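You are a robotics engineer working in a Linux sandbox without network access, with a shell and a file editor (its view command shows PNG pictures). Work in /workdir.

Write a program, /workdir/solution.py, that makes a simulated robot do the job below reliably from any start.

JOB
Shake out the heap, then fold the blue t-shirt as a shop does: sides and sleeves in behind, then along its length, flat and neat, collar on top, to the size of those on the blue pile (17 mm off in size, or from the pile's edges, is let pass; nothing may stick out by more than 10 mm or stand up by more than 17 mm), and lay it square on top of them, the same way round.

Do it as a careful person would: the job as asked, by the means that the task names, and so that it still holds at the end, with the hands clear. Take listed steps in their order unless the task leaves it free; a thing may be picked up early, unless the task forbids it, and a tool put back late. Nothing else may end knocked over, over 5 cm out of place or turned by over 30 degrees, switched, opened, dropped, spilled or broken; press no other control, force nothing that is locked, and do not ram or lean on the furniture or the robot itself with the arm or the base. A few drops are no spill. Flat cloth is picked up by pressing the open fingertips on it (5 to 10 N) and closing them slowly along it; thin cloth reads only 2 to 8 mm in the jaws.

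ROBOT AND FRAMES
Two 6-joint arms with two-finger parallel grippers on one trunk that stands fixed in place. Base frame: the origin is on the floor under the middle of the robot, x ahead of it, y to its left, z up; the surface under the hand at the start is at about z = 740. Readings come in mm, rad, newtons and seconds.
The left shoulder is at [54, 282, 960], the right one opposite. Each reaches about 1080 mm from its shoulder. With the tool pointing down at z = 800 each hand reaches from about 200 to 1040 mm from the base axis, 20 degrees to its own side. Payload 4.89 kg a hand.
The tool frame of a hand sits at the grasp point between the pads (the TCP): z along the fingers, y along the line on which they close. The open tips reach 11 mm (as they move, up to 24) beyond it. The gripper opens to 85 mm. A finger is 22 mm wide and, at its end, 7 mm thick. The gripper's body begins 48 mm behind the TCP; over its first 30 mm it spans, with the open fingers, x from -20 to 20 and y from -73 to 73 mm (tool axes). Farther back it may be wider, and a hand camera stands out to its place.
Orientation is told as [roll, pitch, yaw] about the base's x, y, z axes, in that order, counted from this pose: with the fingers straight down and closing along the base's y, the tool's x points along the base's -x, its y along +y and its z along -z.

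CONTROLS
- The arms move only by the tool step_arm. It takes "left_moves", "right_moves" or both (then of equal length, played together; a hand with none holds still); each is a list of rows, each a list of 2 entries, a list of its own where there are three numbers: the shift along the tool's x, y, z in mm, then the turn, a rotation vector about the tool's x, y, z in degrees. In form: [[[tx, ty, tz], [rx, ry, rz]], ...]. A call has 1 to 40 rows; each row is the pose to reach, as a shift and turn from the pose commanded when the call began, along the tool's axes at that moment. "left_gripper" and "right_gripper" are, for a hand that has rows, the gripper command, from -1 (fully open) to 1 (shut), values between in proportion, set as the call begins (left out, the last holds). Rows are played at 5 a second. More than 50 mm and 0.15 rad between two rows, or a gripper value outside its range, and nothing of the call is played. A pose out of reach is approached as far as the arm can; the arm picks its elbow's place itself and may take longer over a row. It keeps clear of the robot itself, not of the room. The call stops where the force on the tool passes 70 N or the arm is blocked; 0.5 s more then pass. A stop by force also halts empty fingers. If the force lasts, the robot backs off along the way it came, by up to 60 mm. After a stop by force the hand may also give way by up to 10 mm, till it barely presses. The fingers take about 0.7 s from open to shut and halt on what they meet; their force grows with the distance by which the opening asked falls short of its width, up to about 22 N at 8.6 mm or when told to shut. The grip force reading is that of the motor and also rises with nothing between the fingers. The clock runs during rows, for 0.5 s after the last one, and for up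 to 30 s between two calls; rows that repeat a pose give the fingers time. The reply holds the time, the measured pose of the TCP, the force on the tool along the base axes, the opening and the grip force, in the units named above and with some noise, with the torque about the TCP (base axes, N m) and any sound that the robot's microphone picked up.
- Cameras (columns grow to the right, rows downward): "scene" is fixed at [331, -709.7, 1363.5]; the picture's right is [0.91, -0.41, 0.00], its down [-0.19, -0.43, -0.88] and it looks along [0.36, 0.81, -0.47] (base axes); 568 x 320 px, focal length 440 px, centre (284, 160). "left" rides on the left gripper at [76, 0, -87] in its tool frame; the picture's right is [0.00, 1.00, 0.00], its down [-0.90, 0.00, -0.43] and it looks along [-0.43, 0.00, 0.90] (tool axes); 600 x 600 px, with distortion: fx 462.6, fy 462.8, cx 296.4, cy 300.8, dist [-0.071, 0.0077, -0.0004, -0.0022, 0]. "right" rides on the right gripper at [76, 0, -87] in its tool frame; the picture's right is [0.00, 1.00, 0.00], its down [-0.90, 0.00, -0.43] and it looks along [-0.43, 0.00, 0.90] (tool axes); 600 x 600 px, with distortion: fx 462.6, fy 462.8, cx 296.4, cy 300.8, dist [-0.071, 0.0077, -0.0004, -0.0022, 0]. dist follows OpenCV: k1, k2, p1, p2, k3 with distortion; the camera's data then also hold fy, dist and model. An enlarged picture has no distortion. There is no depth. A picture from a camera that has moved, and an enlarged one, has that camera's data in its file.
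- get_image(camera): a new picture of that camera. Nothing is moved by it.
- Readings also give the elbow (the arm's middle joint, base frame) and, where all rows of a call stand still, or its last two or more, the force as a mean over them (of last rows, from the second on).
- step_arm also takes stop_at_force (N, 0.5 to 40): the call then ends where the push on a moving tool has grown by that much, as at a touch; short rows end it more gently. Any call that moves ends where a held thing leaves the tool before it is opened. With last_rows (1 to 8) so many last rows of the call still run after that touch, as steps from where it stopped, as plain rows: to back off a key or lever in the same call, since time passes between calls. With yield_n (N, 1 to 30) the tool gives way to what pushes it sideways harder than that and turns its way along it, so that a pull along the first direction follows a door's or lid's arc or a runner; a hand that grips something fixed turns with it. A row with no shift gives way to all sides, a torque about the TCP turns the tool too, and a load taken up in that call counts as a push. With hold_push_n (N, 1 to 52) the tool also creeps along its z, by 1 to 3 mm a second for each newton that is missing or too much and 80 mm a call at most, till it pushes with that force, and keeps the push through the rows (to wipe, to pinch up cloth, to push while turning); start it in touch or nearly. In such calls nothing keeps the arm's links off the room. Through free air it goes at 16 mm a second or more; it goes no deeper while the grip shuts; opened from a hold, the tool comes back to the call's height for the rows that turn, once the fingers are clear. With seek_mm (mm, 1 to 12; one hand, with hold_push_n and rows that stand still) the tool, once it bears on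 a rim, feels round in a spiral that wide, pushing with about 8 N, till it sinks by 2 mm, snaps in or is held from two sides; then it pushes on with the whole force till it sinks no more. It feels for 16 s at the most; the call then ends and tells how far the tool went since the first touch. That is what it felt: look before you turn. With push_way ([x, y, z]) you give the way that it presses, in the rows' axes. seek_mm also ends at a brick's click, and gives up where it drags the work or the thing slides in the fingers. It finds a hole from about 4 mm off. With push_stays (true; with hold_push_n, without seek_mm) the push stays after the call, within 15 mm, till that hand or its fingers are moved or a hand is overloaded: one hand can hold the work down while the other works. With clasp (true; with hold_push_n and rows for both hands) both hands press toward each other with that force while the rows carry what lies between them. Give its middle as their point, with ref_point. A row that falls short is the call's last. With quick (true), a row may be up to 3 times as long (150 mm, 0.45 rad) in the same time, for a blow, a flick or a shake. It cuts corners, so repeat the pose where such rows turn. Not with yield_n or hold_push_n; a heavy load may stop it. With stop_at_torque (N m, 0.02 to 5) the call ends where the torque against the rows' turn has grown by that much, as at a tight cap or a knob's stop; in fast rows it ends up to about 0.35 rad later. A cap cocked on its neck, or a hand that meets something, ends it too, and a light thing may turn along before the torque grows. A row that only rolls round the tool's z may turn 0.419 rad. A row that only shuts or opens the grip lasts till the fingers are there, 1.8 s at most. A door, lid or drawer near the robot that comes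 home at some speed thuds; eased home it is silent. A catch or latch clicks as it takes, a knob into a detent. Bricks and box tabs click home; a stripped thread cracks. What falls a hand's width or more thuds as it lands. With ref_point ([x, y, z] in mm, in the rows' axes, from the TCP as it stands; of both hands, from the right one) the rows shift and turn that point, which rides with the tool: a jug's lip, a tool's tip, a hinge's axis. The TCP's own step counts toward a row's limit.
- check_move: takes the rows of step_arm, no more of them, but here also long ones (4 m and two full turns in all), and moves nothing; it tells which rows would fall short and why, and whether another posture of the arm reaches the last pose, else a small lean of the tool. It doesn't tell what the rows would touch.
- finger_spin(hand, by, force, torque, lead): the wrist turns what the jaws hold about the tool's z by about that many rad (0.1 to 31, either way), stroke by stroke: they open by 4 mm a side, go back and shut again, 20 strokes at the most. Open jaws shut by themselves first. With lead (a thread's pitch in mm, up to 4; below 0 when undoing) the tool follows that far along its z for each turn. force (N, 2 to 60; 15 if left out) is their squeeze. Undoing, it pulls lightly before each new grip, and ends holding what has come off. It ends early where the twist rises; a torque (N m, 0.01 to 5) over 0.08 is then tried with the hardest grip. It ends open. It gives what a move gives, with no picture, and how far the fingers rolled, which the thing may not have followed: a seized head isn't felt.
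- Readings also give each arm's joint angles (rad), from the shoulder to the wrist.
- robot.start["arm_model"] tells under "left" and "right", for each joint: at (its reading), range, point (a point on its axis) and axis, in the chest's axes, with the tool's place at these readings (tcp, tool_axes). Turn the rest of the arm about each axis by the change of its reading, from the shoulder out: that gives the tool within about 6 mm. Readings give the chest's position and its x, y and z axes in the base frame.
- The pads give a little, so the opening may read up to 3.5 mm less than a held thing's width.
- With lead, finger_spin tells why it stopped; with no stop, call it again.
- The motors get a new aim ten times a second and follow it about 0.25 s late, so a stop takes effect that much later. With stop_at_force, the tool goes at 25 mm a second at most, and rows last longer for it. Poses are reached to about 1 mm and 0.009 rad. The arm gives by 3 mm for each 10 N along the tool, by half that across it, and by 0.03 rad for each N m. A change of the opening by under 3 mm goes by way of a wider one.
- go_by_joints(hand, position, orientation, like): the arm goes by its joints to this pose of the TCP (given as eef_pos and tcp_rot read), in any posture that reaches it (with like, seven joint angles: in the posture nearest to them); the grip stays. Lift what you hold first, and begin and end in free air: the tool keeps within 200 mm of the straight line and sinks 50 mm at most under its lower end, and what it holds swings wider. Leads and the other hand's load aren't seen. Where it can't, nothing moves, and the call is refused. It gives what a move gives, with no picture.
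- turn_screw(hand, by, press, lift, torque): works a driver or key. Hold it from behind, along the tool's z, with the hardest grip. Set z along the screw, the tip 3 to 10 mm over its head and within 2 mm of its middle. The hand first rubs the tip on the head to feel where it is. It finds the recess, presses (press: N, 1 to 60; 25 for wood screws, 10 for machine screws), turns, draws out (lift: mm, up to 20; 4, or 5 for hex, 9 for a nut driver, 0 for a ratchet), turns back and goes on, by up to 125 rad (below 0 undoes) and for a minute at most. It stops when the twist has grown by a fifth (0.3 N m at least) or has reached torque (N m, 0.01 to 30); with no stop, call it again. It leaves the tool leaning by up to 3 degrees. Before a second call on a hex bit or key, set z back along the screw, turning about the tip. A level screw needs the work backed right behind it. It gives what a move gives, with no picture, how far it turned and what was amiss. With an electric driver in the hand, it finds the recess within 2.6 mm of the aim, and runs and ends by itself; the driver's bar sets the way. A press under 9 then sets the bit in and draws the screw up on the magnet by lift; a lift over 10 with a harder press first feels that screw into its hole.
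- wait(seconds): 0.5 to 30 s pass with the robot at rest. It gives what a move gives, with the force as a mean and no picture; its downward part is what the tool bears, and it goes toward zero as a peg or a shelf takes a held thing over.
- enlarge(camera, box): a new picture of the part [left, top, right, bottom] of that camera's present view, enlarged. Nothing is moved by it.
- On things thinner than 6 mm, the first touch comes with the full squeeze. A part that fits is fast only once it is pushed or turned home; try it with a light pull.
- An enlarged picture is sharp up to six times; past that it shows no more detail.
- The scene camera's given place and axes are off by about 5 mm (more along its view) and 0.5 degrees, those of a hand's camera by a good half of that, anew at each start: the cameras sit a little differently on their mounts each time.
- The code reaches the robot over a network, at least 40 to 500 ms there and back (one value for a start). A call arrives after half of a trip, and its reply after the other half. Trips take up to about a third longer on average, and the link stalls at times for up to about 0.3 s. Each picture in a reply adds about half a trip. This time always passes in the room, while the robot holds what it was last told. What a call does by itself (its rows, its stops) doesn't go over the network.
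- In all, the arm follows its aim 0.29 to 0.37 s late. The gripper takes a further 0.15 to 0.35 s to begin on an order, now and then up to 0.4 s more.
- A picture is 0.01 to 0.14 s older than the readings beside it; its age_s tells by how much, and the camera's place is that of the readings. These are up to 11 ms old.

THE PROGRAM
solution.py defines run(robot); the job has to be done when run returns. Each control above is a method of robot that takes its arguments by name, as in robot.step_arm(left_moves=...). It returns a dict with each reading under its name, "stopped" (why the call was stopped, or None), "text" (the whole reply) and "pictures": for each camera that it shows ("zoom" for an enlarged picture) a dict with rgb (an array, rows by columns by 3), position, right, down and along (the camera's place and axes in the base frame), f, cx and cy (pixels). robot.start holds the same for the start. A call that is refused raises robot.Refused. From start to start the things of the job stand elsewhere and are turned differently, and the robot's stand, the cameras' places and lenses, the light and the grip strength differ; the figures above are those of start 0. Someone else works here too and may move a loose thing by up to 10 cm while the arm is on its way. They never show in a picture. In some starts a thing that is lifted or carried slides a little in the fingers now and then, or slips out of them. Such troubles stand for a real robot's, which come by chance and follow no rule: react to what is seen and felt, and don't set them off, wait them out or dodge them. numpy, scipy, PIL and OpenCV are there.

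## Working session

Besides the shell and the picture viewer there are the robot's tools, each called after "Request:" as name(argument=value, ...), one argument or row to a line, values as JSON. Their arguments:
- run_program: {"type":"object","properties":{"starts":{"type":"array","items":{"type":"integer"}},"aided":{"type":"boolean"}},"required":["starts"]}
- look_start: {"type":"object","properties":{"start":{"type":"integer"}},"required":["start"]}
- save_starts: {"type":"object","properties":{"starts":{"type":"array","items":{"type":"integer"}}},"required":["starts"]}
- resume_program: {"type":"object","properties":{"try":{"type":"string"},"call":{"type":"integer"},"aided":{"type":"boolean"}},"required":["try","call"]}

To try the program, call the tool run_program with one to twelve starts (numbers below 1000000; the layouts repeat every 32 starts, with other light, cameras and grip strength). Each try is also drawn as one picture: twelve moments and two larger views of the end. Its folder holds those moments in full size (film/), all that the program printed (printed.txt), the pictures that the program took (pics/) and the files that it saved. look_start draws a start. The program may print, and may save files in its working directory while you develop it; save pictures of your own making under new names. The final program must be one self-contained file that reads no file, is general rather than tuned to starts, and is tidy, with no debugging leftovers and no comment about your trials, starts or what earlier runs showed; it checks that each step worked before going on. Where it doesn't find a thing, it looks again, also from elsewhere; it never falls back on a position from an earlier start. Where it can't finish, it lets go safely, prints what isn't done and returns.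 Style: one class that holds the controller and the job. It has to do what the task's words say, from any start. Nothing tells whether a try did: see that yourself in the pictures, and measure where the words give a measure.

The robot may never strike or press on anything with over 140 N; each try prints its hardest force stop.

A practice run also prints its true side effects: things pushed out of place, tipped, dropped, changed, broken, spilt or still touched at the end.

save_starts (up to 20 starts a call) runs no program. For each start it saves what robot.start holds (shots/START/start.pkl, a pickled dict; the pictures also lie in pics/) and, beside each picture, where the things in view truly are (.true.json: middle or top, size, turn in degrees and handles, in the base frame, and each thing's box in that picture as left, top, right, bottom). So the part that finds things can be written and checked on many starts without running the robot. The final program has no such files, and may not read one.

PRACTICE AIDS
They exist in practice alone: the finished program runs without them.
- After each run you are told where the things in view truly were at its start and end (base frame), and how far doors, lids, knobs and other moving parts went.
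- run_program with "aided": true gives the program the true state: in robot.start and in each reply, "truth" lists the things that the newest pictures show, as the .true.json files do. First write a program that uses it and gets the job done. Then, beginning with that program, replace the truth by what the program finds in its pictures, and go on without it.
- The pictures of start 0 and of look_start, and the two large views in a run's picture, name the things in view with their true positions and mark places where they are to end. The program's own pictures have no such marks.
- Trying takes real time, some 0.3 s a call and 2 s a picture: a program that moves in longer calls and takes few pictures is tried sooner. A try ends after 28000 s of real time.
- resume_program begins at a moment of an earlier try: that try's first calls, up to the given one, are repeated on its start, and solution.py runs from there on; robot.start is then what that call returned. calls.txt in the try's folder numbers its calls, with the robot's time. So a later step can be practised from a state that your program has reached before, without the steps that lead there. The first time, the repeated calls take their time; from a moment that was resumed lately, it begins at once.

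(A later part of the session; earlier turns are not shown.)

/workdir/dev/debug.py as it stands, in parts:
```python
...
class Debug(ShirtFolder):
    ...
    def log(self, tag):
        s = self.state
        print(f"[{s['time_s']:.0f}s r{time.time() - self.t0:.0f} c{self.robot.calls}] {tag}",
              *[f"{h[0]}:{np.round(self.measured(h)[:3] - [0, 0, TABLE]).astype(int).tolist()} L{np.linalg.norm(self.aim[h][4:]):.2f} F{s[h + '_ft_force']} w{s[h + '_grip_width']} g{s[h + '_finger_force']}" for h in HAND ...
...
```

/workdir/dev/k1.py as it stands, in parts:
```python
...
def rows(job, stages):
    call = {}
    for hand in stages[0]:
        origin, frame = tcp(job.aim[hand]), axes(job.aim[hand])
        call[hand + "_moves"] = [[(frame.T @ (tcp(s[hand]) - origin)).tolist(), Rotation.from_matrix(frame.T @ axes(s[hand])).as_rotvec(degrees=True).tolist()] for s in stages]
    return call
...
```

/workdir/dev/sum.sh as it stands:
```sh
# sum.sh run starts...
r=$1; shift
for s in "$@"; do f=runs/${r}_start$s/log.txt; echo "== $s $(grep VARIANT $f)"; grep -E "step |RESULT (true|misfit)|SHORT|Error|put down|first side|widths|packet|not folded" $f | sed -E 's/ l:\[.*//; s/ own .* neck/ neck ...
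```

Request:
run_program(
  starts=[96,97,98,100,101,102,103,105,106,109,110,111],
  aided=true,
)

```text
start 96: the program ran to its end; ended at 515 s after 219 calls; force stops 0; side effects: none; picture: runs/025_start96/film.png
truly, at the start (base frame, mm): blue t-shirt middle [725.0, -27.0, 768.0], its own corners (two of the hem, then the upper outer ends) [[663.0, -6.0, 742.0], [687.0, -94.0, 742.0], [716.0, -123.0, 741.0], [686.0, 58.0, 741.0]], the middle of its top edge [824.0, -53.0, 742.0], 20% lying open; threaded spindle middle [394.0, 200.0, 796.0], turned 90.0 degrees; brass press cap middle [574.0, 175.0, 757.0], turned 90.0 degrees; press crank middle [484.0, 176.0, 765.0], turned -90.0 degrees; three-legged press stand middle [588.0, 325.0, 787.0], turned -90.0 degrees; steel piston middle [659.0, 180.0, 755.0], turned 90.0 degrees; wide-holed die middle [394.0, 279.0, 763.0], turned 90.0 degrees; wooden die board middle [394.0, 325.0, 758.0], turned -90.0 degrees; fine-holed die middle [394.0, 361.0, 763.0], turned 90.0 degrees; brass thumb nut middle [474.0, 385.0, 747.0], turned 90.0 degrees; red tea towel middle [809.0, -341.0, 760.0], its own corners [[735.0, -352.0, 741.0], [830.0, -455.0, 741.0], [864.0, -275.0, 767.0], [818.0, -196.0, 741.0]], 19% lying open; leaflet middle [833.0, 325.0, 873.0], turned -90.0 degrees; folded blue t-shirt middle [406.0, -86.0, 771.0], turned -83.0 degrees; folded blue t-shirt middle [418.0, -76.0, 750.0], turned -85.0 degrees
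truly, at the end (base frame, mm): blue t-shirt middle [460.0, -438.0, 745.0], its own corners (two of the hem, then the upper outer ends) [[683.0, -268.0, 749.0], [685.0, -577.0, 754.0], [384.0, -623.0, 741.0], [383.0, -279.0, 741.0]], the middle of its top edge [263.0, -439.0, 742.0], 91% lying open

start 97: the program ran to its end; ended at 501 s after 234 calls; force stops 0; side effects: none; picture: runs/025_start97/film.png
truly, at the start (base frame, mm): blue t-shirt middle [741.0, 10.0, 768.0], its own corners (two of the hem, then the upper outer ends) [[677.0, 25.0, 742.0], [710.0, -61.0, 742.0], [741.0, -87.0, 741.0], [693.0, 90.0, 741.0]], the middle of its top edge [841.0, -6.0, 742.0], 20% lying open; three-legged press stand middle [588.0, 375.0, 787.0], turned -90.0 degrees; red tea towel middle [809.0, -291.0, 760.0], its own corners [[735.0, -302.0, 741.0], [830.0, -405.0, 741.0], [864.0, -225.0, 767.0], [818.0, -146.0, 741.0]], 19% lying open; leaflet middle [833.0, 375.0, 873.0], turned -90.0 degrees; brass press cap middle [574.0, 225.0, 757.0], turned 90.0 degrees; steel piston middle [659.0, 230.0, 755.0], turned 90.0 degrees; yellow napkin middle [803.0, -576.0, 760.0], its own corners [[786.0, -508.0, 741.0], [846.0, -605.0, 741.0], [844.0, -665.0, 741.0], [718.0, -553.0, 741.0]], 23% lying open; threaded spindle middle [394.0, 250.0, 796.0], turned 90.0 degrees; press crank middle [484.0, 226.0, 765.0], turned -90.0 degrees; brass thumb nut middle [474.0, 435.0, 747.0], turned 90.0 degrees; wide-holed die middle [394.0, 329.0, 763.0], turned 90.0 degrees; rice dough roll middle [509.0, 530.0, 771.0], turned 90.0 degrees; fine-holed die middle [394.0, 411.0, 763.0], turned 90.0 degrees; wooden die board middle [394.0, 375.0, 758.0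], turned -90.0 degrees; small steel saucer middle [509.0, 530.0, 745.0], turned 90.0 degrees; star die middle [394.0, 493.0, 763.0], turned 90.0 degrees
truly, at the end (base frame, mm): blue t-shirt middle [562.0, -376.0, 747.0], its own corners (two of the hem, then the upper outer ends) [[422.0, -505.0, 742.0], [636.0, -646.0, 750.0], [426.0, -390.0, 741.0], [516.0, -175.0, 743.0]], the middle of its top edge [606.0, -200.0, 756.0], 55% lying open; tiffin fork middle [456.0, 668.0, 811.0], turned -90.0 degrees; rice dough roll middle [509.0, 530.0, 771.0], turned 90.0 degrees; star die middle [394.0, 493.0, 763.0], turned 90.0 degrees; fine-holed die middle [394.0, 411.0, 763.0], turned 90.0 degrees; brass thumb nut middle [474.0, 435.0, 747.0], turned 90.0 degrees; three-legged press stand middle [588.0, 375.0, 787.0], turned -90.0 degrees; small steel saucer middle [509.0, 530.0, 745.0], turned 90.0 degrees; wide-holed die middle [394.0, 329.0, 763.0], turned 90.0 degrees; wooden die board middle [394.0, 375.0, 758.0], turned -90.0 degrees; wooden cutlery block middle [424.0, 670.0, 758.0], turned -90.0 degrees; threaded spindle middle [394.0, 250.0, 796.0], turned 90.0 degrees

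start 98: the program ran to its end; ended at 498 s after 219 calls; force stops 0; side effects: none; picture: runs/025_start98/film.png
truly, at the start (base frame, mm): blue t-shirt middle [785.0, -20.0, 768.0], its own corners (two of the hem, then the upper outer ends) [[724.0, 5.0, 742.0], [743.0, -85.0, 742.0], [771.0, -115.0, 741.0], [749.0, 67.0, 741.0]], the middle of its top edge [882.0, -50.0, 742.0], 20% lying open; three-legged press stand middle [638.0, 325.0, 787.0], turned -90.0 degrees; brass press cap middle [624.0, 175.0, 757.0], turned 90.0 degrees; threaded spindle middle [444.0, 200.0, 796.0], turned 90.0 degrees; press crank middle [534.0, 176.0, 765.0], turned -90.0 degrees; steel piston middle [709.0, 180.0, 755.0], turned 90.0 degrees; red tea towel middle [859.0, -341.0, 760.0], its own corners [[785.0, -351.0, 741.0], [880.0, -455.0, 741.0], [914.0, -275.0, 767.0], [868.0, -196.0, 741.0]], 19% lying open; leaflet middle [883.0, 325.0, 873.0], turned -90.0 degrees; brass thumb nut middle [524.0, 385.0, 747.0], turned 90.0 degrees; wooden die board middle [444.0, 325.0, 758.0], turned -90.0 degrees; folded blue t-shirt middle [462.0, -110.0, 771.0], turned -100.0 degrees; folded blue t-shirt middle [472.0, -113.0, 750.0], turned -103.0 degrees; small steel saucer middle [559.0, 480.0, 745.0], turned 90.0 degrees
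truly, at the end (base frame, mm): blue t-shirt middle [537.0, -440.0, 746.0], its own corners (two of the hem, then the upper outer ends) [[692.0, -213.0, 742.0], [787.0, -513.0, 746.0], [514.0, -651.0, 758.0], [350.0, -272.0, 749.0]], the middle of its top edge [403.0, -477.0, 758.0], 86% lying open

start 100: the program ran to its end; ended at 511 s after 238 calls; force stops 0; side effects: none; picture: runs/025_start100/film.png
truly, at the start (base frame, mm): blue t-shirt middle [748.0, -40.0, 768.0], its own corners (two of the hem, then the upper outer ends) [[683.0, -41.0, 742.0], [735.0, -116.0, 742.0], [772.0, -134.0, 741.0], [683.0, 27.0, 741.0]], the middle of its top edge [850.0, -31.0, 742.0], 21% lying open; three-legged press stand middle [588.0, 325.0, 787.0], turned -90.0 degrees; steel piston middle [659.0, 180.0, 755.0], turned 90.0 degrees; leaflet middle [833.0, 325.0, 873.0], turned -90.0 degrees; brass press cap middle [574.0, 175.0, 757.0], turned 90.0 degrees; press crank middle [484.0, 176.0, 765.0], turned -90.0 degrees; threaded spindle middle [394.0, 200.0, 796.0], turned 90.0 degrees; wide-holed die middle [394.0, 279.0, 763.0], turned 90.0 degrees; red tea towel middle [809.0, -342.0, 760.0], its own corners [[735.0, -352.0, 741.0], [830.0, -455.0, 741.0], [864.0, -275.0, 767.0], [818.0, -196.0, 741.0]], 19% lying open; wooden die board middle [394.0, 325.0, 758.0], turned -90.0 degrees; folded blue t-shirt middle [407.0, -61.0, 771.0], turned -92.0 degrees; folded blue t-shirt middle [417.0, -61.0, 750.0], turned -95.0 degrees
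truly, at the end (base frame, mm): blue t-shirt middle [497.0, -440.0, 747.0], its own corners (two of the hem, then the upper outer ends) [[347.0, -256.0, 742.0], [384.0, -488.0, 745.0], [476.0, -591.0, 754.0], [666.0, -270.0, 754.0]], the middle of its top edge [641.0, -533.0, 764.0], 73% lying open

start 101: the program ran to its end; ended at 552 s after 249 calls; force stops 0; side effects: none; picture: runs/025_start101/film.png
truly, at the start (base frame, mm): blue t-shirt middle [705.0, 296.0, 768.0], its own corners (two of the hem, then the upper outer ends) [[640.0, 302.0, 742.0], [685.0, 222.0, 742.0], [720.0, 201.0, 741.0], [646.0, 369.0, 741.0]], the middle of its top edge [807.0, 295.0, 742.0], 20% lying open; threaded spindle middle [394.0, 550.0, 796.0], turned 90.0 degrees; press crank middle [484.0, 526.0, 765.0], turned -90.0 degrees; brass press cap middle [574.0, 525.0, 757.0], turned 90.0 degrees; wide-holed die middle [394.0, 629.0, 763.0], turned 90.0 degrees; three-legged press stand middle [588.0, 675.0, 787.0], turned -90.0 degrees; wooden die board middle [394.0, 675.0, 758.0], turned -90.0 degrees; fine-holed die middle [394.0, 711.0, 763.0], turned 90.0 degrees; steel piston middle [659.0, 530.0, 755.0], turned 90.0 degrees; red tea towel middle [809.0, 8.0, 760.0], its own corners [[735.0, -2.0, 741.0], [830.0, -105.0, 741.0], [864.0, 75.0, 767.0], [818.0, 154.0, 741.0]], 19% lying open; folded blue t-shirt middle [424.0, 197.0, 771.0], turned -73.0 degrees; brass thumb nut middle [474.0, 735.0, 747.0], turned 90.0 degrees; folded blue t-shirt middle [433.0, 208.0, 750.0], turned -75.0 degrees; yellow napkin middle [802.0, -277.0, 760.0], its own corners [[786.0, -208.0, 741.0], [845.0, -305.0, 741.0], [843.0, -366.0, 741.0],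 [718.0, -253.0, 741.0]], 23% lying open; small steel saucer middle [509.0, 830.0, 745.0], turned 90.0 degrees
truly, at the end (base frame, mm): blue t-shirt middle [404.0, 194.0, 797.0], its own corners (two of the hem, then the upper outer ends) [[482.0, 256.0, 787.0], [494.0, 194.0, 792.0], [410.0, 232.0, 801.0], [443.0, 149.0, 806.0]], the middle of its top edge [509.0, 228.0, 786.0], 26% lying open; threaded spindle middle [394.0, 550.0, 796.0], turned 90.0 degrees; press crank middle [484.0, 526.0, 765.0], turned -90.0 degrees; wide-holed die middle [394.0, 629.0, 763.0], turned 90.0 degrees; white sock middle [432.0, -581.0, 748.0], its own corners (two of the hem, then the upper outer ends) [[345.0, -679.0, 751.0], [481.0, -616.0, 749.0], [491.0, -457.0, 750.0], [440.0, -457.0, 751.0]], the middle of its top edge [417.0, -592.0, 748.0], 100% lying open; cream laundry tray middle [479.0, -572.0, 757.0], turned -90.0 degrees; brass press cap middle [574.0, 525.0, 757.0], turned 90.0 degrees; white sock middle [557.0, -581.0, 748.0], its own corners (two of the hem, then the upper outer ends) [[470.0, -678.0, 751.0], [607.0, -615.0, 749.0], [616.0, -457.0, 749.0], [565.0, -457.0, 751.0]], the middle of its top edge [543.0, -592.0, 748.0], 100% lying open; wooden die board middle [394.0, 675.0, 758.0], turned -90.0 degrees

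start 102: the program ran to its end; ended at 513 s after 252 calls; force stops 1, the hardest at 70 N; side effects: none; picture: runs/025_start102/film.png
truly, at the start (base frame, mm): blue t-shirt middle [707.0, 97.0, 768.0], its own corners (two of the hem, then the upper outer ends) [[644.0, 115.0, 742.0], [673.0, 28.0, 742.0], [704.0, 1.0, 741.0], [663.0, 179.0, 741.0]], the middle of its top edge [807.0, 77.0, 742.0], 20% lying open; leaflet middle [783.0, 475.0, 873.0], turned -90.0 degrees; three-legged press stand middle [538.0, 475.0, 787.0], turned -90.0 degrees; steel piston middle [609.0, 330.0, 755.0], turned 90.0 degrees; brass press cap middle [524.0, 325.0, 757.0], turned 90.0 degrees; press crank middle [434.0, 326.0, 765.0], turned -90.0 degrees; brass thumb nut middle [424.0, 535.0, 747.0], turned 90.0 degrees; rice dough roll middle [459.0, 630.0, 771.0], turned 90.0 degrees; small steel saucer middle [459.0, 630.0, 745.0], turned 90.0 degrees; red tea towel middle [759.0, -192.0, 760.0], its own corners [[685.0, -202.0, 741.0], [780.0, -305.0, 741.0], [814.0, -125.0, 767.0], [768.0, -46.0, 741.0]], 19% lying open; folded blue t-shirt middle [363.0, 32.0, 771.0], turned -89.0 degrees; star die middle [344.0, 593.0, 763.0], turned 90.0 degrees; folded blue t-shirt middle [373.0, 36.0, 750.0], turned -92.0 degrees
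truly, at the end (base frame, mm): blue t-shirt middle [457.0, -339.0, 746.0], its own corners (two of the hem, then the upper outer ends) [[288.0, -129.0, 743.0], [268.0, -409.0, 742.0], [461.0, -489.0, 748.0], [586.0, -150.0, 760.0]], the middle of its top edge [596.0, -419.0, 755.0], 76% lying open; three-legged press stand middle [538.0, 475.0, 787.0], turned -90.0 degrees; threaded spindle middle [344.0, 350.0, 796.0], turned 90.0 degrees; fine-holed die middle [344.0, 511.0, 763.0], turned 90.0 degrees; rice dough roll middle [459.0, 630.0, 771.0], turned 90.0 degrees; wide-holed die middle [344.0, 429.0, 763.0], turned 90.0 degrees; brass thumb nut middle [424.0, 535.0, 747.0], turned 90.0 degrees; star die middle [344.0, 593.0, 763.0], turned 90.0 degrees; wooden die board middle [344.0, 475.0, 758.0], turned -90.0 degrees; tiffin fork middle [406.0, 768.0, 811.0], turned -90.0 degrees; small steel saucer middle [459.0, 630.0, 745.0], turned 90.0 degrees; press crank middle [434.0, 326.0, 765.0], turned -90.0 degrees

start 103: the program ran to its end; ended at 307 s after 145 calls; force stops 1, the hardest at 70 N; side effects: none; picture: runs/025_start103/film.png
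truly, at the start (base frame, mm): blue t-shirt middle [678.0, 44.0, 768.0], its own corners (two of the hem, then the upper outer ends) [[615.0, 62.0, 742.0], [644.0, -25.0, 742.0], [674.0, -52.0, 741.0], [634.0, 126.0, 741.0]], the middle of its top edge [778.0, 24.0, 742.0], 20% lying open; leaflet middle [783.0, 425.0, 873.0], turned -90.0 degrees; steel piston middle [609.0, 280.0, 755.0], turned 90.0 degrees; three-legged press stand middle [538.0, 425.0, 787.0], turned -90.0 degrees; brass press cap middle [524.0, 275.0, 757.0], turned 90.0 degrees; folded blue t-shirt middle [377.0, -8.0, 771.0], turned -80.0 degrees; red tea towel middle [759.0, -242.0, 760.0], its own corners [[685.0, -252.0, 741.0], [780.0, -355.0, 741.0], [814.0, -175.0, 767.0], [768.0, -96.0, 741.0]], 19% lying open; folded blue t-shirt middle [388.0, 4.0, 750.0], turned -83.0 degrees
truly, at the end (base frame, mm): blue t-shirt middle [361.0, -14.0, 798.0], its own corners (two of the hem, then the upper outer ends) [[461.0, 69.0, 793.0], [426.0, 3.0, 792.0], [391.0, 43.0, 801.0], [395.0, -61.0, 788.0]], the middle of its top edge [479.0, -4.0, 783.0], 26% lying open

start 105: the program ran to its end; ended at 503 s after 210 calls; force stops 0; side effects: none; picture: runs/025_start105/film.png
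truly, at the start (base frame, mm): blue t-shirt middle [711.0, 397.0, 768.0], its own corners (two of the hem, then the upper outer ends) [[652.0, 426.0, 742.0], [665.0, 335.0, 742.0], [690.0, 303.0, 741.0], [682.0, 486.0, 741.0]], the middle of its top edge [806.0, 360.0, 742.0], 20% lying open; threaded spindle middle [394.0, 650.0, 796.0], turned 90.0 degrees; press crank middle [484.0, 626.0, 765.0], turned -90.0 degrees; folded blue t-shirt middle [419.0, 328.0, 771.0], turned -80.0 degrees; brass press cap middle [574.0, 625.0, 757.0], turned 90.0 degrees; folded blue t-shirt middle [430.0, 340.0, 750.0], turned -83.0 degrees; wide-holed die middle [394.0, 729.0, 763.0], turned 90.0 degrees; steel piston middle [659.0, 630.0, 755.0], turned 90.0 degrees; three-legged press stand middle [588.0, 775.0, 787.0], turned -90.0 degrees; wooden die board middle [394.0, 775.0, 758.0], turned -90.0 degrees; red tea towel middle [809.0, 109.0, 760.0], its own corners [[735.0, 98.0, 741.0], [830.0, -5.0, 741.0], [864.0, 175.0, 767.0], [818.0, 254.0, 741.0]], 19% lying open
truly, at the end (base frame, mm): blue t-shirt middle [446.0, -65.0, 750.0], its own corners (two of the hem, then the upper outer ends) [[554.0, 130.0, 742.0], [639.0, -119.0, 742.0], [489.0, -148.0, 773.0], [264.0, 75.0, 743.0]], the middle of its top edge [363.0, -95.0, 751.0], 70% lying open; threaded spindle middle [394.0, 650.0, 796.0], turned 90.0 degrees; white sock middle [432.0, -481.0, 748.0], its own corners (two of the hem, then the upper outer ends) [[346.0, -579.0, 751.0], [482.0, -515.0, 749.0], [492.0, -356.0, 750.0], [440.0, -357.0, 751.0]], the middle of its top edge [418.0, -492.0, 748.0], 100% lying open; cream laundry tray middle [479.0, -472.0, 757.0], turned -90.0 degrees; press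 crank middle [484.0, 626.0, 765.0], turned -90.0 degrees; folded blue t-shirt middle [418.0, 328.0, 771.0], turned -80.0 degrees; white sock middle [557.0, -481.0, 748.0], its own corners (two of the hem, then the upper outer ends) [[471.0, -578.0, 751.0], [607.0, -515.0, 749.0], [617.0, -356.0, 749.0], [565.0, -356.0, 751.0]], the middle of its top edge [543.0, -492.0, 748.0], 100% lying open; folded blue t-shirt middle [430.0, 340.0, 750.0], turned -83.0 degrees

start 106: the program ran to its end; ended at 481 s after 219 calls; force stops 0; side effects: none; picture: runs/025_start106/film.png
truly, at the start (base frame, mm): blue t-shirt middle [668.0, 106.0, 768.0], its own corners (two of the hem, then the upper outer ends) [[603.0, 114.0, 742.0], [644.0, 32.0, 742.0], [678.0, 10.0, 741.0], [612.0, 180.0, 741.0]], the middle of its top edge [769.0, 101.0, 742.0], 20% lying open; brass press cap middle [524.0, 325.0, 757.0], turned 90.0 degrees; steel piston middle [609.0, 330.0, 755.0], turned 90.0 degrees; three-legged press stand middle [538.0, 475.0, 787.0], turned -90.0 degrees; red tea towel middle [759.0, -192.0, 760.0], its own corners [[685.0, -202.0, 741.0], [780.0, -305.0, 741.0], [814.0, -125.0, 767.0], [768.0, -46.0, 741.0]], 19% lying open; press crank middle [434.0, 326.0, 765.0], turned -90.0 degrees; folded blue t-shirt middle [370.0, 79.0, 771.0], turned -87.0 degrees; threaded spindle middle [344.0, 350.0, 796.0], turned 90.0 degrees; leaflet middle [783.0, 475.0, 873.0], turned -90.0 degrees; folded blue t-shirt middle [382.0, 85.0, 750.0], turned -89.0 degrees; wide-holed die middle [344.0, 429.0, 763.0], turned 90.0 degrees; brass thumb nut middle [424.0, 535.0, 747.0], turned 90.0 degrees; wooden die board middle [344.0, 475.0, 758.0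], turned -90.0 degrees; fine-holed die middle [344.0, 511.0, 763.0], turned 90.0 degrees
truly, at the end (base frame, mm): blue t-shirt middle [365.0, 76.0, 795.0], its own corners (two of the hem, then the upper outer ends) [[453.0, 126.0, 792.0], [452.0, 46.0, 786.0], [384.0, 129.0, 805.0], [404.0, 53.0, 796.0]], the middle of its top edge [485.0, 65.0, 782.0], 26% lying open; three-legged press stand middle [538.0, 475.0, 787.0], turned -90.0 degrees; threaded spindle middle [344.0, 350.0, 796.0], turned 90.0 degrees; fine-holed die middle [344.0, 511.0, 763.0], turned 90.0 degrees; wide-holed die middle [344.0, 429.0, 763.0], turned 90.0 degrees; wooden die board middle [344.0, 475.0, 758.0], turned -90.0 degrees

start 109: the program ran to its end; ended at 511 s after 229 calls; force stops 0; side effects: none; picture: runs/025_start109/film.png
truly, at the start (base frame, mm): blue t-shirt middle [687.0, -16.0, 768.0], its own corners (two of the hem, then the upper outer ends) [[623.0, -2.0, 742.0], [656.0, -87.0, 742.0], [688.0, -113.0, 741.0], [638.0, 64.0, 741.0]], the middle of its top edge [788.0, -31.0, 742.0], 21% lying open; steel piston middle [609.0, 230.0, 755.0], turned 90.0 degrees; brass press cap middle [524.0, 225.0, 757.0], turned 90.0 degrees; three-legged press stand middle [538.0, 375.0, 787.0], turned -90.0 degrees; press crank middle [434.0, 226.0, 765.0], turned -90.0 degrees; leaflet middle [783.0, 375.0, 873.0], turned -90.0 degrees; red tea towel middle [759.0, -291.0, 760.0], its own corners [[685.0, -302.0, 741.0], [780.0, -405.0, 741.0], [814.0, -225.0, 767.0], [768.0, -146.0, 741.0]], 19% lying open; threaded spindle middle [344.0, 250.0, 796.0], turned 90.0 degrees; wide-holed die middle [344.0, 329.0, 763.0], turned 90.0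 degrees; yellow napkin middle [753.0, -576.0, 760.0], its own corners [[736.0, -508.0, 741.0], [796.0, -605.0, 741.0], [794.0, -665.0, 741.0], [668.0, -553.0, 741.0]], 23% lying open; folded blue t-shirt middle [378.0, -34.0, 771.0], turned -91.0 degrees; folded blue t-shirt middle [388.0, -31.0, 750.0], turned -93.0 degrees; brass thumb nut middle [424.0, 435.0, 747.0], turned 90.0 degrees; wooden die board middle [344.0, 375.0, 758.0], turned -90.0 degrees; fine-holed die middle [344.0, 411.0, 763.0], turned 90.0 degrees
truly, at the end (base frame, mm): blue t-shirt middle [551.0, -401.0, 751.0], its own corners (two of the hem, then the upper outer ends) [[495.0, -200.0, 742.0], [500.0, -225.0, 746.0], [441.0, -529.0, 751.0], [571.0, -349.0, 774.0]], the middle of its top edge [604.0, -579.0, 772.0], 53% lying open; tiffin fork middle [406.0, 668.0, 811.0], turned -90.0 degrees; rice dough roll middle [459.0, 530.0, 771.0], turned 90.0 degrees; star die middle [344.0, 493.0, 763.0], turned 90.0 degrees; three-legged press stand middle [538.0, 375.0, 787.0], turned -90.0 degrees; fine-holed die middle [344.0, 411.0, 763.0], turned 90.0 degrees; brass thumb nut middle [424.0, 435.0, 747.0], turned 90.0 degrees; small steel saucer middle [459.0, 530.0, 745.0], turned 90.0 degrees; wide-holed die middle [344.0, 329.0, 763.0], turned 90.0 degrees; wooden cutlery block middle [374.0, 670.0, 758.0], turned -90.0 degrees; wooden die board middle [344.0, 375.0, 758.0], turned -90.0 degrees; threaded spindle middle [344.0, 250.0, 796.0], turned 90.0 degrees

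start 110: the program ran to its end; ended at 355 s after 171 calls; force stops 0; side effects: none; picture: runs/025_start110/film.png
truly, at the start (base frame, mm): blue t-shirt middle [755.0, 112.0, 768.0], its own corners (two of the hem, then the upper outer ends) [[693.0, 132.0, 742.0], [718.0, 44.0, 742.0], [748.0, 16.0, 741.0], [714.0, 196.0, 741.0]], the middle of its top edge [854.0, 89.0, 742.0], 21% lying open; threaded spindle middle [444.0, 350.0, 796.0], turned 90.0 degrees; press crank middle [534.0, 326.0, 765.0], turned -90.0 degrees; brass press cap middle [624.0, 325.0, 757.0], turned 90.0 degrees; three-legged press stand middle [638.0, 475.0, 787.0], turned -90.0 degrees; folded blue t-shirt middle [474.0, 84.0, 771.0], turned -104.0 degrees; wide-holed die middle [444.0, 429.0, 763.0], turned 90.0 degrees; steel piston middle [709.0, 330.0, 755.0], turned 90.0 degrees; folded blue t-shirt middle [484.0, 84.0, 750.0], turned -107.0 degrees; wooden die board middle [444.0, 475.0, 758.0], turned -90.0 degrees; fine-holed die middle [444.0, 511.0, 763.0], turned 90.0 degrees; brass thumb nut middle [524.0, 535.0, 747.0], turned 90.0 degrees; red tea towel middle [859.0, -192.0, 760.0], its own corners [[785.0, -202.0, 741.0], [880.0, -305.0, 741.0], [914.0, -125.0, 767.0], [868.0, -46.0, 741.0]], 19% lying open; leaflet middle [883.0, 475.0, 873.0], turned -90.0 degrees
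truly, at the end (base frame, mm): blue t-shirt middle [460.0, 87.0, 796.0], its own corners (two of the hem, then the upper outer ends) [[562.0, 100.0, 788.0], [521.0, 37.0, 792.0], [499.0, 138.0, 797.0], [469.0, 29.0, 806.0]], the middle of its top edge [580.0, 50.0, 783.0], 27% lying open; threaded spindle middle [444.0, 350.0, 796.0], turned 90.0 degrees; wooden die board middle [444.0, 475.0, 758.0], turned -90.0 degrees

start 111: the program ran to its end; ended at 518 s after 219 calls; force stops 0; side effects: none; picture: runs/025_start111/film.png
truly, at the start (base frame, mm): blue t-shirt middle [733.0, 114.0, 768.0], its own corners (two of the hem, then the upper outer ends) [[669.0, 129.0, 742.0], [701.0, 43.0, 742.0], [732.0, 17.0, 741.0], [686.0, 194.0, 741.0]], the middle of its top edge [833.0, 97.0, 742.0], 20% lying open; three-legged press stand middle [588.0, 475.0, 787.0], turned -90.0 degrees; steel piston middle [659.0, 330.0, 755.0], turned 90.0 degrees; brass press cap middle [574.0, 325.0, 757.0], turned 90.0 degrees; leaflet middle [833.0, 475.0, 873.0], turned -90.0 degrees; press crank middle [484.0, 326.0, 765.0], turned -90.0 degrees; folded blue t-shirt middle [436.0, -43.0, 771.0], turned -89.0 degrees; folded blue t-shirt middle [446.0, -39.0, 750.0], turned -92.0 degrees; threaded spindle middle [394.0, 350.0, 796.0], turned 90.0 degrees; brass thumb nut middle [474.0, 535.0, 747.0], turned 90.0 degrees; wide-holed die middle [394.0, 429.0, 763.0], turned 90.0 degrees; rice dough roll middle [509.0, 630.0, 771.0], turned 90.0 degrees; wooden die board middle [394.0, 475.0, 758.0], turned -90.0 degrees; fine-holed die middle [394.0, 511.0, 763.0], turned 90.0 degrees; red tea towel middle [809.0, -192.0, 760.0], its own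 corners [[735.0, -202.0, 741.0], [830.0, -305.0, 741.0], [864.0, -125.0, 767.0], [818.0, -46.0, 741.0]], 19% lying open; small steel saucer middle [509.0, 630.0, 745.0], turned 90.0 degrees
truly, at the end (base frame, mm): blue t-shirt middle [491.0, -350.0, 745.0], its own corners (two of the hem, then the upper outer ends) [[630.0, -113.0, 742.0], [758.0, -406.0, 742.0], [479.0, -493.0, 741.0], [312.0, -192.0, 761.0]], the middle of its top edge [332.0, -438.0, 743.0], 90% lying open; threaded spindle middle [394.0, 350.0, 796.0], turned 90.0 degrees; fine-holed die middle [394.0, 511.0, 763.0], turned 90.0 degrees; three-legged press stand middle [588.0, 475.0, 787.0], turned -90.0 degrees; wide-holed die middle [394.0, 429.0, 763.0], turned 90.0 degrees; star die middle [394.0, 593.0, 763.0], turned 90.0 degrees; wooden die board middle [394.0, 475.0, 758.0], turned -90.0 degrees; brass thumb nut middle [474.0, 535.0, 747.0], turned 90.0 degrees; rice dough roll middle [509.0, 630.0, 771.0], turned 90.0 degrees; tiffin fork middle [456.0, 768.0, 811.0], turned -90.0 degrees
```

```bash
cd /workdir; bash dev/sum.sh 025 96 97 98 100 101 102 103 105 106 109 110 111; grep -H "hem fold" runs/025_start*/log.txt | sed -E 's/runs.025_start//; s/.log.txt: +hem fold//'
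```

```text
== 96 VARIANT brush 0
 53s c21 tips; 89s c37 hem; 114s c50 sleeves; 151s c65 shoulders; first side [87.9 92.8] 6.9; widths [162.8 178.1] 7.3; packet 219.1 220.4 219.1 width 189.3 3.8 0.8; RESULT true top 36.0 corners [[-99, 85], [-102, -92], [104, -84], [100, 81]] neck [107, -4]; RESULT misfit [5.3 3.1] -0.9 16.8; 336s c147 again; 377s c163 shoulders; 413s c178 shoulders; 459s c195 shoulders; 498s c210 hem;The shirt is not folded and on the pile: time.;
== 97 VARIANT brush 0
 49s c22 tips; 82s c37 hem; 115s c52 shoulders; first side [88.8 97.4] 5.2; widths [157.7 168.5] 6.2; packet 224.2 224.2 226.2 width 172.9 2.9 0.8; RESULT true top 36.0 corners [[-111, -79], [108, -76], [101, 89], [-110, 84]] neck [109, 12]; RESULT misfit (forced redo) [5. 2.] 1.9 11.1; RESULT misfit [4.5 1.9] 1.9 40.0; 284s c134 again; 325s c151 shoulders; 360s c166 shoulders; 407s c186 tips; 451s c207 tips; 486s c225 tips;The shirt is not folded and on the pile: time.;
== 98 VARIANT brush 0
 51s c21 tips; 95s c40 tips; 130s c55 hem; 160s c68 sleeves; 202s c85 shoulders; first side [67.2 79.3] 1.4; widths [169.7 175.6] 4.4; packet 219.7 228.2 219.7 width 181.3 2.7 0.8; RESULT true top 34.0 corners [[-104, -85], [113, -84], [74, 103], [-101, 86]] neck [108, -3]; RESULT misfit [9.1 5.2] 1.9 14.8; RESULT true top 33.0 corners [[-112, -90], [100, -92], [60, 106], [-113, 79]] neck [101, -7]; RESULT misfit [-3.8 2.2] 3.0 13.3; 434s c190 again; 482s c210 shoulders;The shirt is not folded and on the pile: time.;
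== 100 VARIANT brush 0
 56s c24 tips; 90s c40 hem; 115s c53 sleeves; 148s c68 shoulders; first side [ 90.8 100.0] 5.1; widths [153.0 169.2] 6.2; packet 212.5 212.5 220.8 width 175.9 1.4 0.8; RESULT true top 40.0 corners [[-114, -82], [99, -88], [103, 66], [-106, 83]] neck [107, -7]; RESULT misfit (forced redo) [-6. 0.] -3.3 10.7; RESULT misfit [-5.9 0. ] -3.3 40.0; 317s c148 again;[345s r3221 c161] put down; 360s c168 shoulders; 407s c188 tips; 450s c208 tips; 496s c229 tips;The shirt is not folded and on the pile: time.;
== 101 VARIANT brush 0
 59s c23 tips; 93s c38 hem; 117s c51 sleeves; 153s c66 shoulders; 188s c81 shoulders; 222s c96 shoulders; 249s c110 sleeves; 292s c127 shoulders; 329s c144 hem; 362s c159 sleeves; 397s c175 shoulders; first side [91.2 88.7] 6.0; widths [166.8 169.6] 3.8; packet 216.9 216.9 216.9 width 177.5 0.9 0.9; RESULT true top 39.0 corners [[-116, 77], [-106, -85], [92, -74], [89, 89]] neck [90, 5]; RESULT misfit [-7.8 0. ] -0.5 8.9;
== 102 VARIANT brush 0
 53s c24 tips; 86s c40 hem; 114s c55 sleeves; 146s c70 shoulders; first side [81.2 85.5] 3.4; widths [159. 172.2] 5.8; packet 226.9 226.9 228.0 width 177.7 2.2 0.8; RESULT true top 39.0 corners [[-102, 84], [-110, -83], [110, -95], [106, 76]] neck [121, -9]; RESULT misfit (forced redo) [ 9. -2.] -0.2 14.2; RESULT misfit [ 9.3 -1.6] -0.2 40.0; 312s c154 again; SHORT c 163 stopped in row 1 (right hand): the force on the tool passed its limit at 70 N (the readings are from after the stop); the commanded pose is now the measur; 349s c172 shoulders; 384s c188 shoulders; 415s c203 shoulders; 461s c224 tips; 498s c243 tips;The shirt is not folded and on the pile: time.;
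== 103 VARIANT brush 22
 58s c23 tips; 94s c39 hem; SHORT c 48 stopped in row 1 (right hand): the force on the tool passed its limit at 70 N (the readings are from after the stop); the commanded pose is now the measure; 118s c53 sleeves; 153s c69 shoulders; first side [78.2 91.0] 5.3; widths [153.3 169. ] 5.5; packet 218.6 218.6 221.4 width 176.3 1.9 0.8; RESULT true top 41.0 corners [[-101, 82], [-112, -75], [98, -93], [97, 73]] neck [101, -14]; RESULT misfit [-5.5 0. ] -2.6 8.9;
== 105 VARIANT brush 0
 65s c24 tips; 103s c40 hem; 140s c56 sleeves; 177s c71 shoulders; first side [85.5 95.5] 5.2; widths [165.6 171.9] 7.6; packet 222.6 222.6 230.4 width 186.7 8.8 0.8; RESULT true top 44.0 corners [[-108, 86], [-116, -82], [103, -58], [87, 89]] neck [102, 19]; RESULT misfit [-9.0 1.2] 3.2 16.0; SHORT c 137 None ['right hand out of reach, approached as far as the arm can: row 17 (row 17: the arm would meet the other arm; short by 23.0 mm and 0.0 rad)']; SHORT c 138 None ['right hand out of reach, approached as far as the arm can: row 1 (row 1: the arm would meet the other arm; short by 22.0 mm and 0.0 rad)']; SHORT c 139 None ['right hand out of reach, approached as far as the arm can: row 1 (row 1: the arm would meet the other arm; short by 21.0 mm and 0.0 rad)']; SHORT c 140 None ['right hand out of reach, approached as far as the arm can: row 1 (row 1: the arm would meet the other arm; short by 19.0 mm and 0.0 rad)']; 375s c155 again; 413s c171 shoulders; 449s c186 shoulders; 486s c201 shoulders;The shirt is not folded and on the pile: time.;
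== 106 VARIANT brush 0
 59s c24 tips; 94s c40 hem; 126s c55 sleeves; 160s c70 shoulders; 195s c85 shoulders; 232s c101 shoulders; 266s c117 hem; 291s c130 sleeves; 328s c146 shoulders; first side [79.4 82.9] 1.1; widths [161.2 166.3] 2.4; packet 220.1 223.9 220.1 width 174.1 2.2 0.9; RESULT true top 35.0 corners [[-96, 81], [-100, -85], [107, -98], [109, 60]] neck [114, -20]; RESULT misfit [7.8 0. ] -3.5 7.8;
== 109 VARIANT brush 22
 55s c22 tips; 105s c43 hem; 129s c56 sleeves; 163s c72 shoulders; 196s c89 sleeves; 231s c104 shoulders; first side [87.0 88.4] 5.2; widths [156.4 162.8] 5.3; 295s c138 again; 346s c159 tips; 399s c181 tips; 441s c198 hem; 496s c220 tips;The shirt is not folded and on the pile: time.;
== 110 VARIANT brush 0
 58s c25 tips; 90s c41 hem; 122s c56 sleeves; 153s c71 shoulders; 179s c84 sleeves; 211s c99 shoulders; first side [81.3 96.9] 6.6; widths [163.5 173.2] 7.5; packet 215.2 215.2 216.4 width 184.1 4.2 0.8; RESULT true top 36.0 corners [[-113, -80], [96, -84], [101, 70], [-105, 85]] neck [111, -7]; RESULT misfit [1.9 0. ] -2.4 6.6;
== 111 VARIANT brush 0
 60s c23 tips; 94s c38 hem; 119s c51 sleeves; 155s c66 shoulders; 194s c81 shoulders; first side [79.0 90.8] 3.4; widths [162.2 174.5 ] 3.7; packet 222.1 222.1 223.1 width 176.8 3.1 0.9; RESULT true top 37.0 corners [[-103, 81], [-102, -78], [132, -74], [110, 83]] neck [125, -21]; RESULT misfit [14.9 1.3] -4.1 16.3; RESULT true top 39.0 corners [[-111, 80], [-112, -83], [116, -79], [86, 93]] neck [109, -24]; RESULT misfit [-1.8 -2.4 ] -5.6 9.6; RESULT true top 38.0 corners [[-115, 82], [-112, -82], [118, -76], [81, 103]] neck [111, -22]; RESULT misfit [-0.0 4.7] -4.9 16.7; 454s c193 again; 500s c210 shoulders;The shirt is not folded and on the pile: time.;
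100 [209.46 206.09] 427.16 drawn 81.76 [81.76 82.85]
101 [208.38 208.01] 425.82 drawn 73.96 [73.96 79.93]
102 [217.12 204.75] 422.03 drawn 68.59 [73.51 68.59]
103 [216.98 200.62] 422.38 drawn 74.0 [85.29 74.  ]
105 [206.27 201.37] 420.04 drawn 70.36 [76.98 70.36]
106 [210.64 210.14] 425.72 drawn 67.44 [72.01 67.44]
110 [211.96 206.33] 425.58 drawn 74.77 [81.94 74.77]
111 [204.  207.4] 422.92 drawn 73.67 [75.84 73.67]
96 [214.35 212.9 ] 429.63 drawn 70.21 [77.35 70.21]
97 [208.59 202.16] 419.0 drawn 65.78 [72.19 65.78]
98 [210.69 203.93] 423.54 drawn 63.6 [69.38 63.6 ]
```

```bash
cd /workdir; cat > dev/res.py <<'E'
import re,cv2,numpy as np,sys
run=sys.argv[1]; size=int(sys.argv[2]); rows=[]
for s in sys.argv[3:]:
    L=open(f'runs/{run}_start{s}/log.txt').read().split('\n')
    last=None;sel=[];flat=None
    for i,l in enumerate(L):
        m=re.match(r'\s+view (\d+)',l)
        if m: last=int(m.group(1))
        if l.strip().startswith('sleeves ['): flat=last
        if l.strip().startswith('widths'): sel=[flat,last]
        if l.strip().startswith('packet'): sel.append(last)
        if 'RESULT misfit' in l: sel.append(last); break
    row=[]
    for n,k in enumerate(sel[:4]):
        im=cv2.imread(f'runs/{run}_start{s}/top{k:02d}.png'); h=(280,240,160,150)[n]
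        im=cv2.resize(im[300-h:300+h,300-h:300+h],(size,size),interpolation=cv2.INTER_AREA if 2*h>size else cv2.INTER_CUBIC)
        c=size//2; im=np.uint8(np.clip(im*(150/np.median(im[c-40:c+40,c-40:c+40,0])),0,255))
        cv2.putText(im,f'{s}:{k}',(3,14),0,0.5,(0,255,255),1); row.append(im)
    rows.append(np.vstack(row+[np.zeros((size,size,3),'u1')]*(4-len(row))))
cv2.imwrite('view/m.png',np.hstack(rows))
E
python3 dev/res.py 025 300 96 97 98 100 101 102; cp view/m.png view/a.png; python3 dev/res.py 025 300 103 105 106 109 110 111
```

```text
(no output)
```

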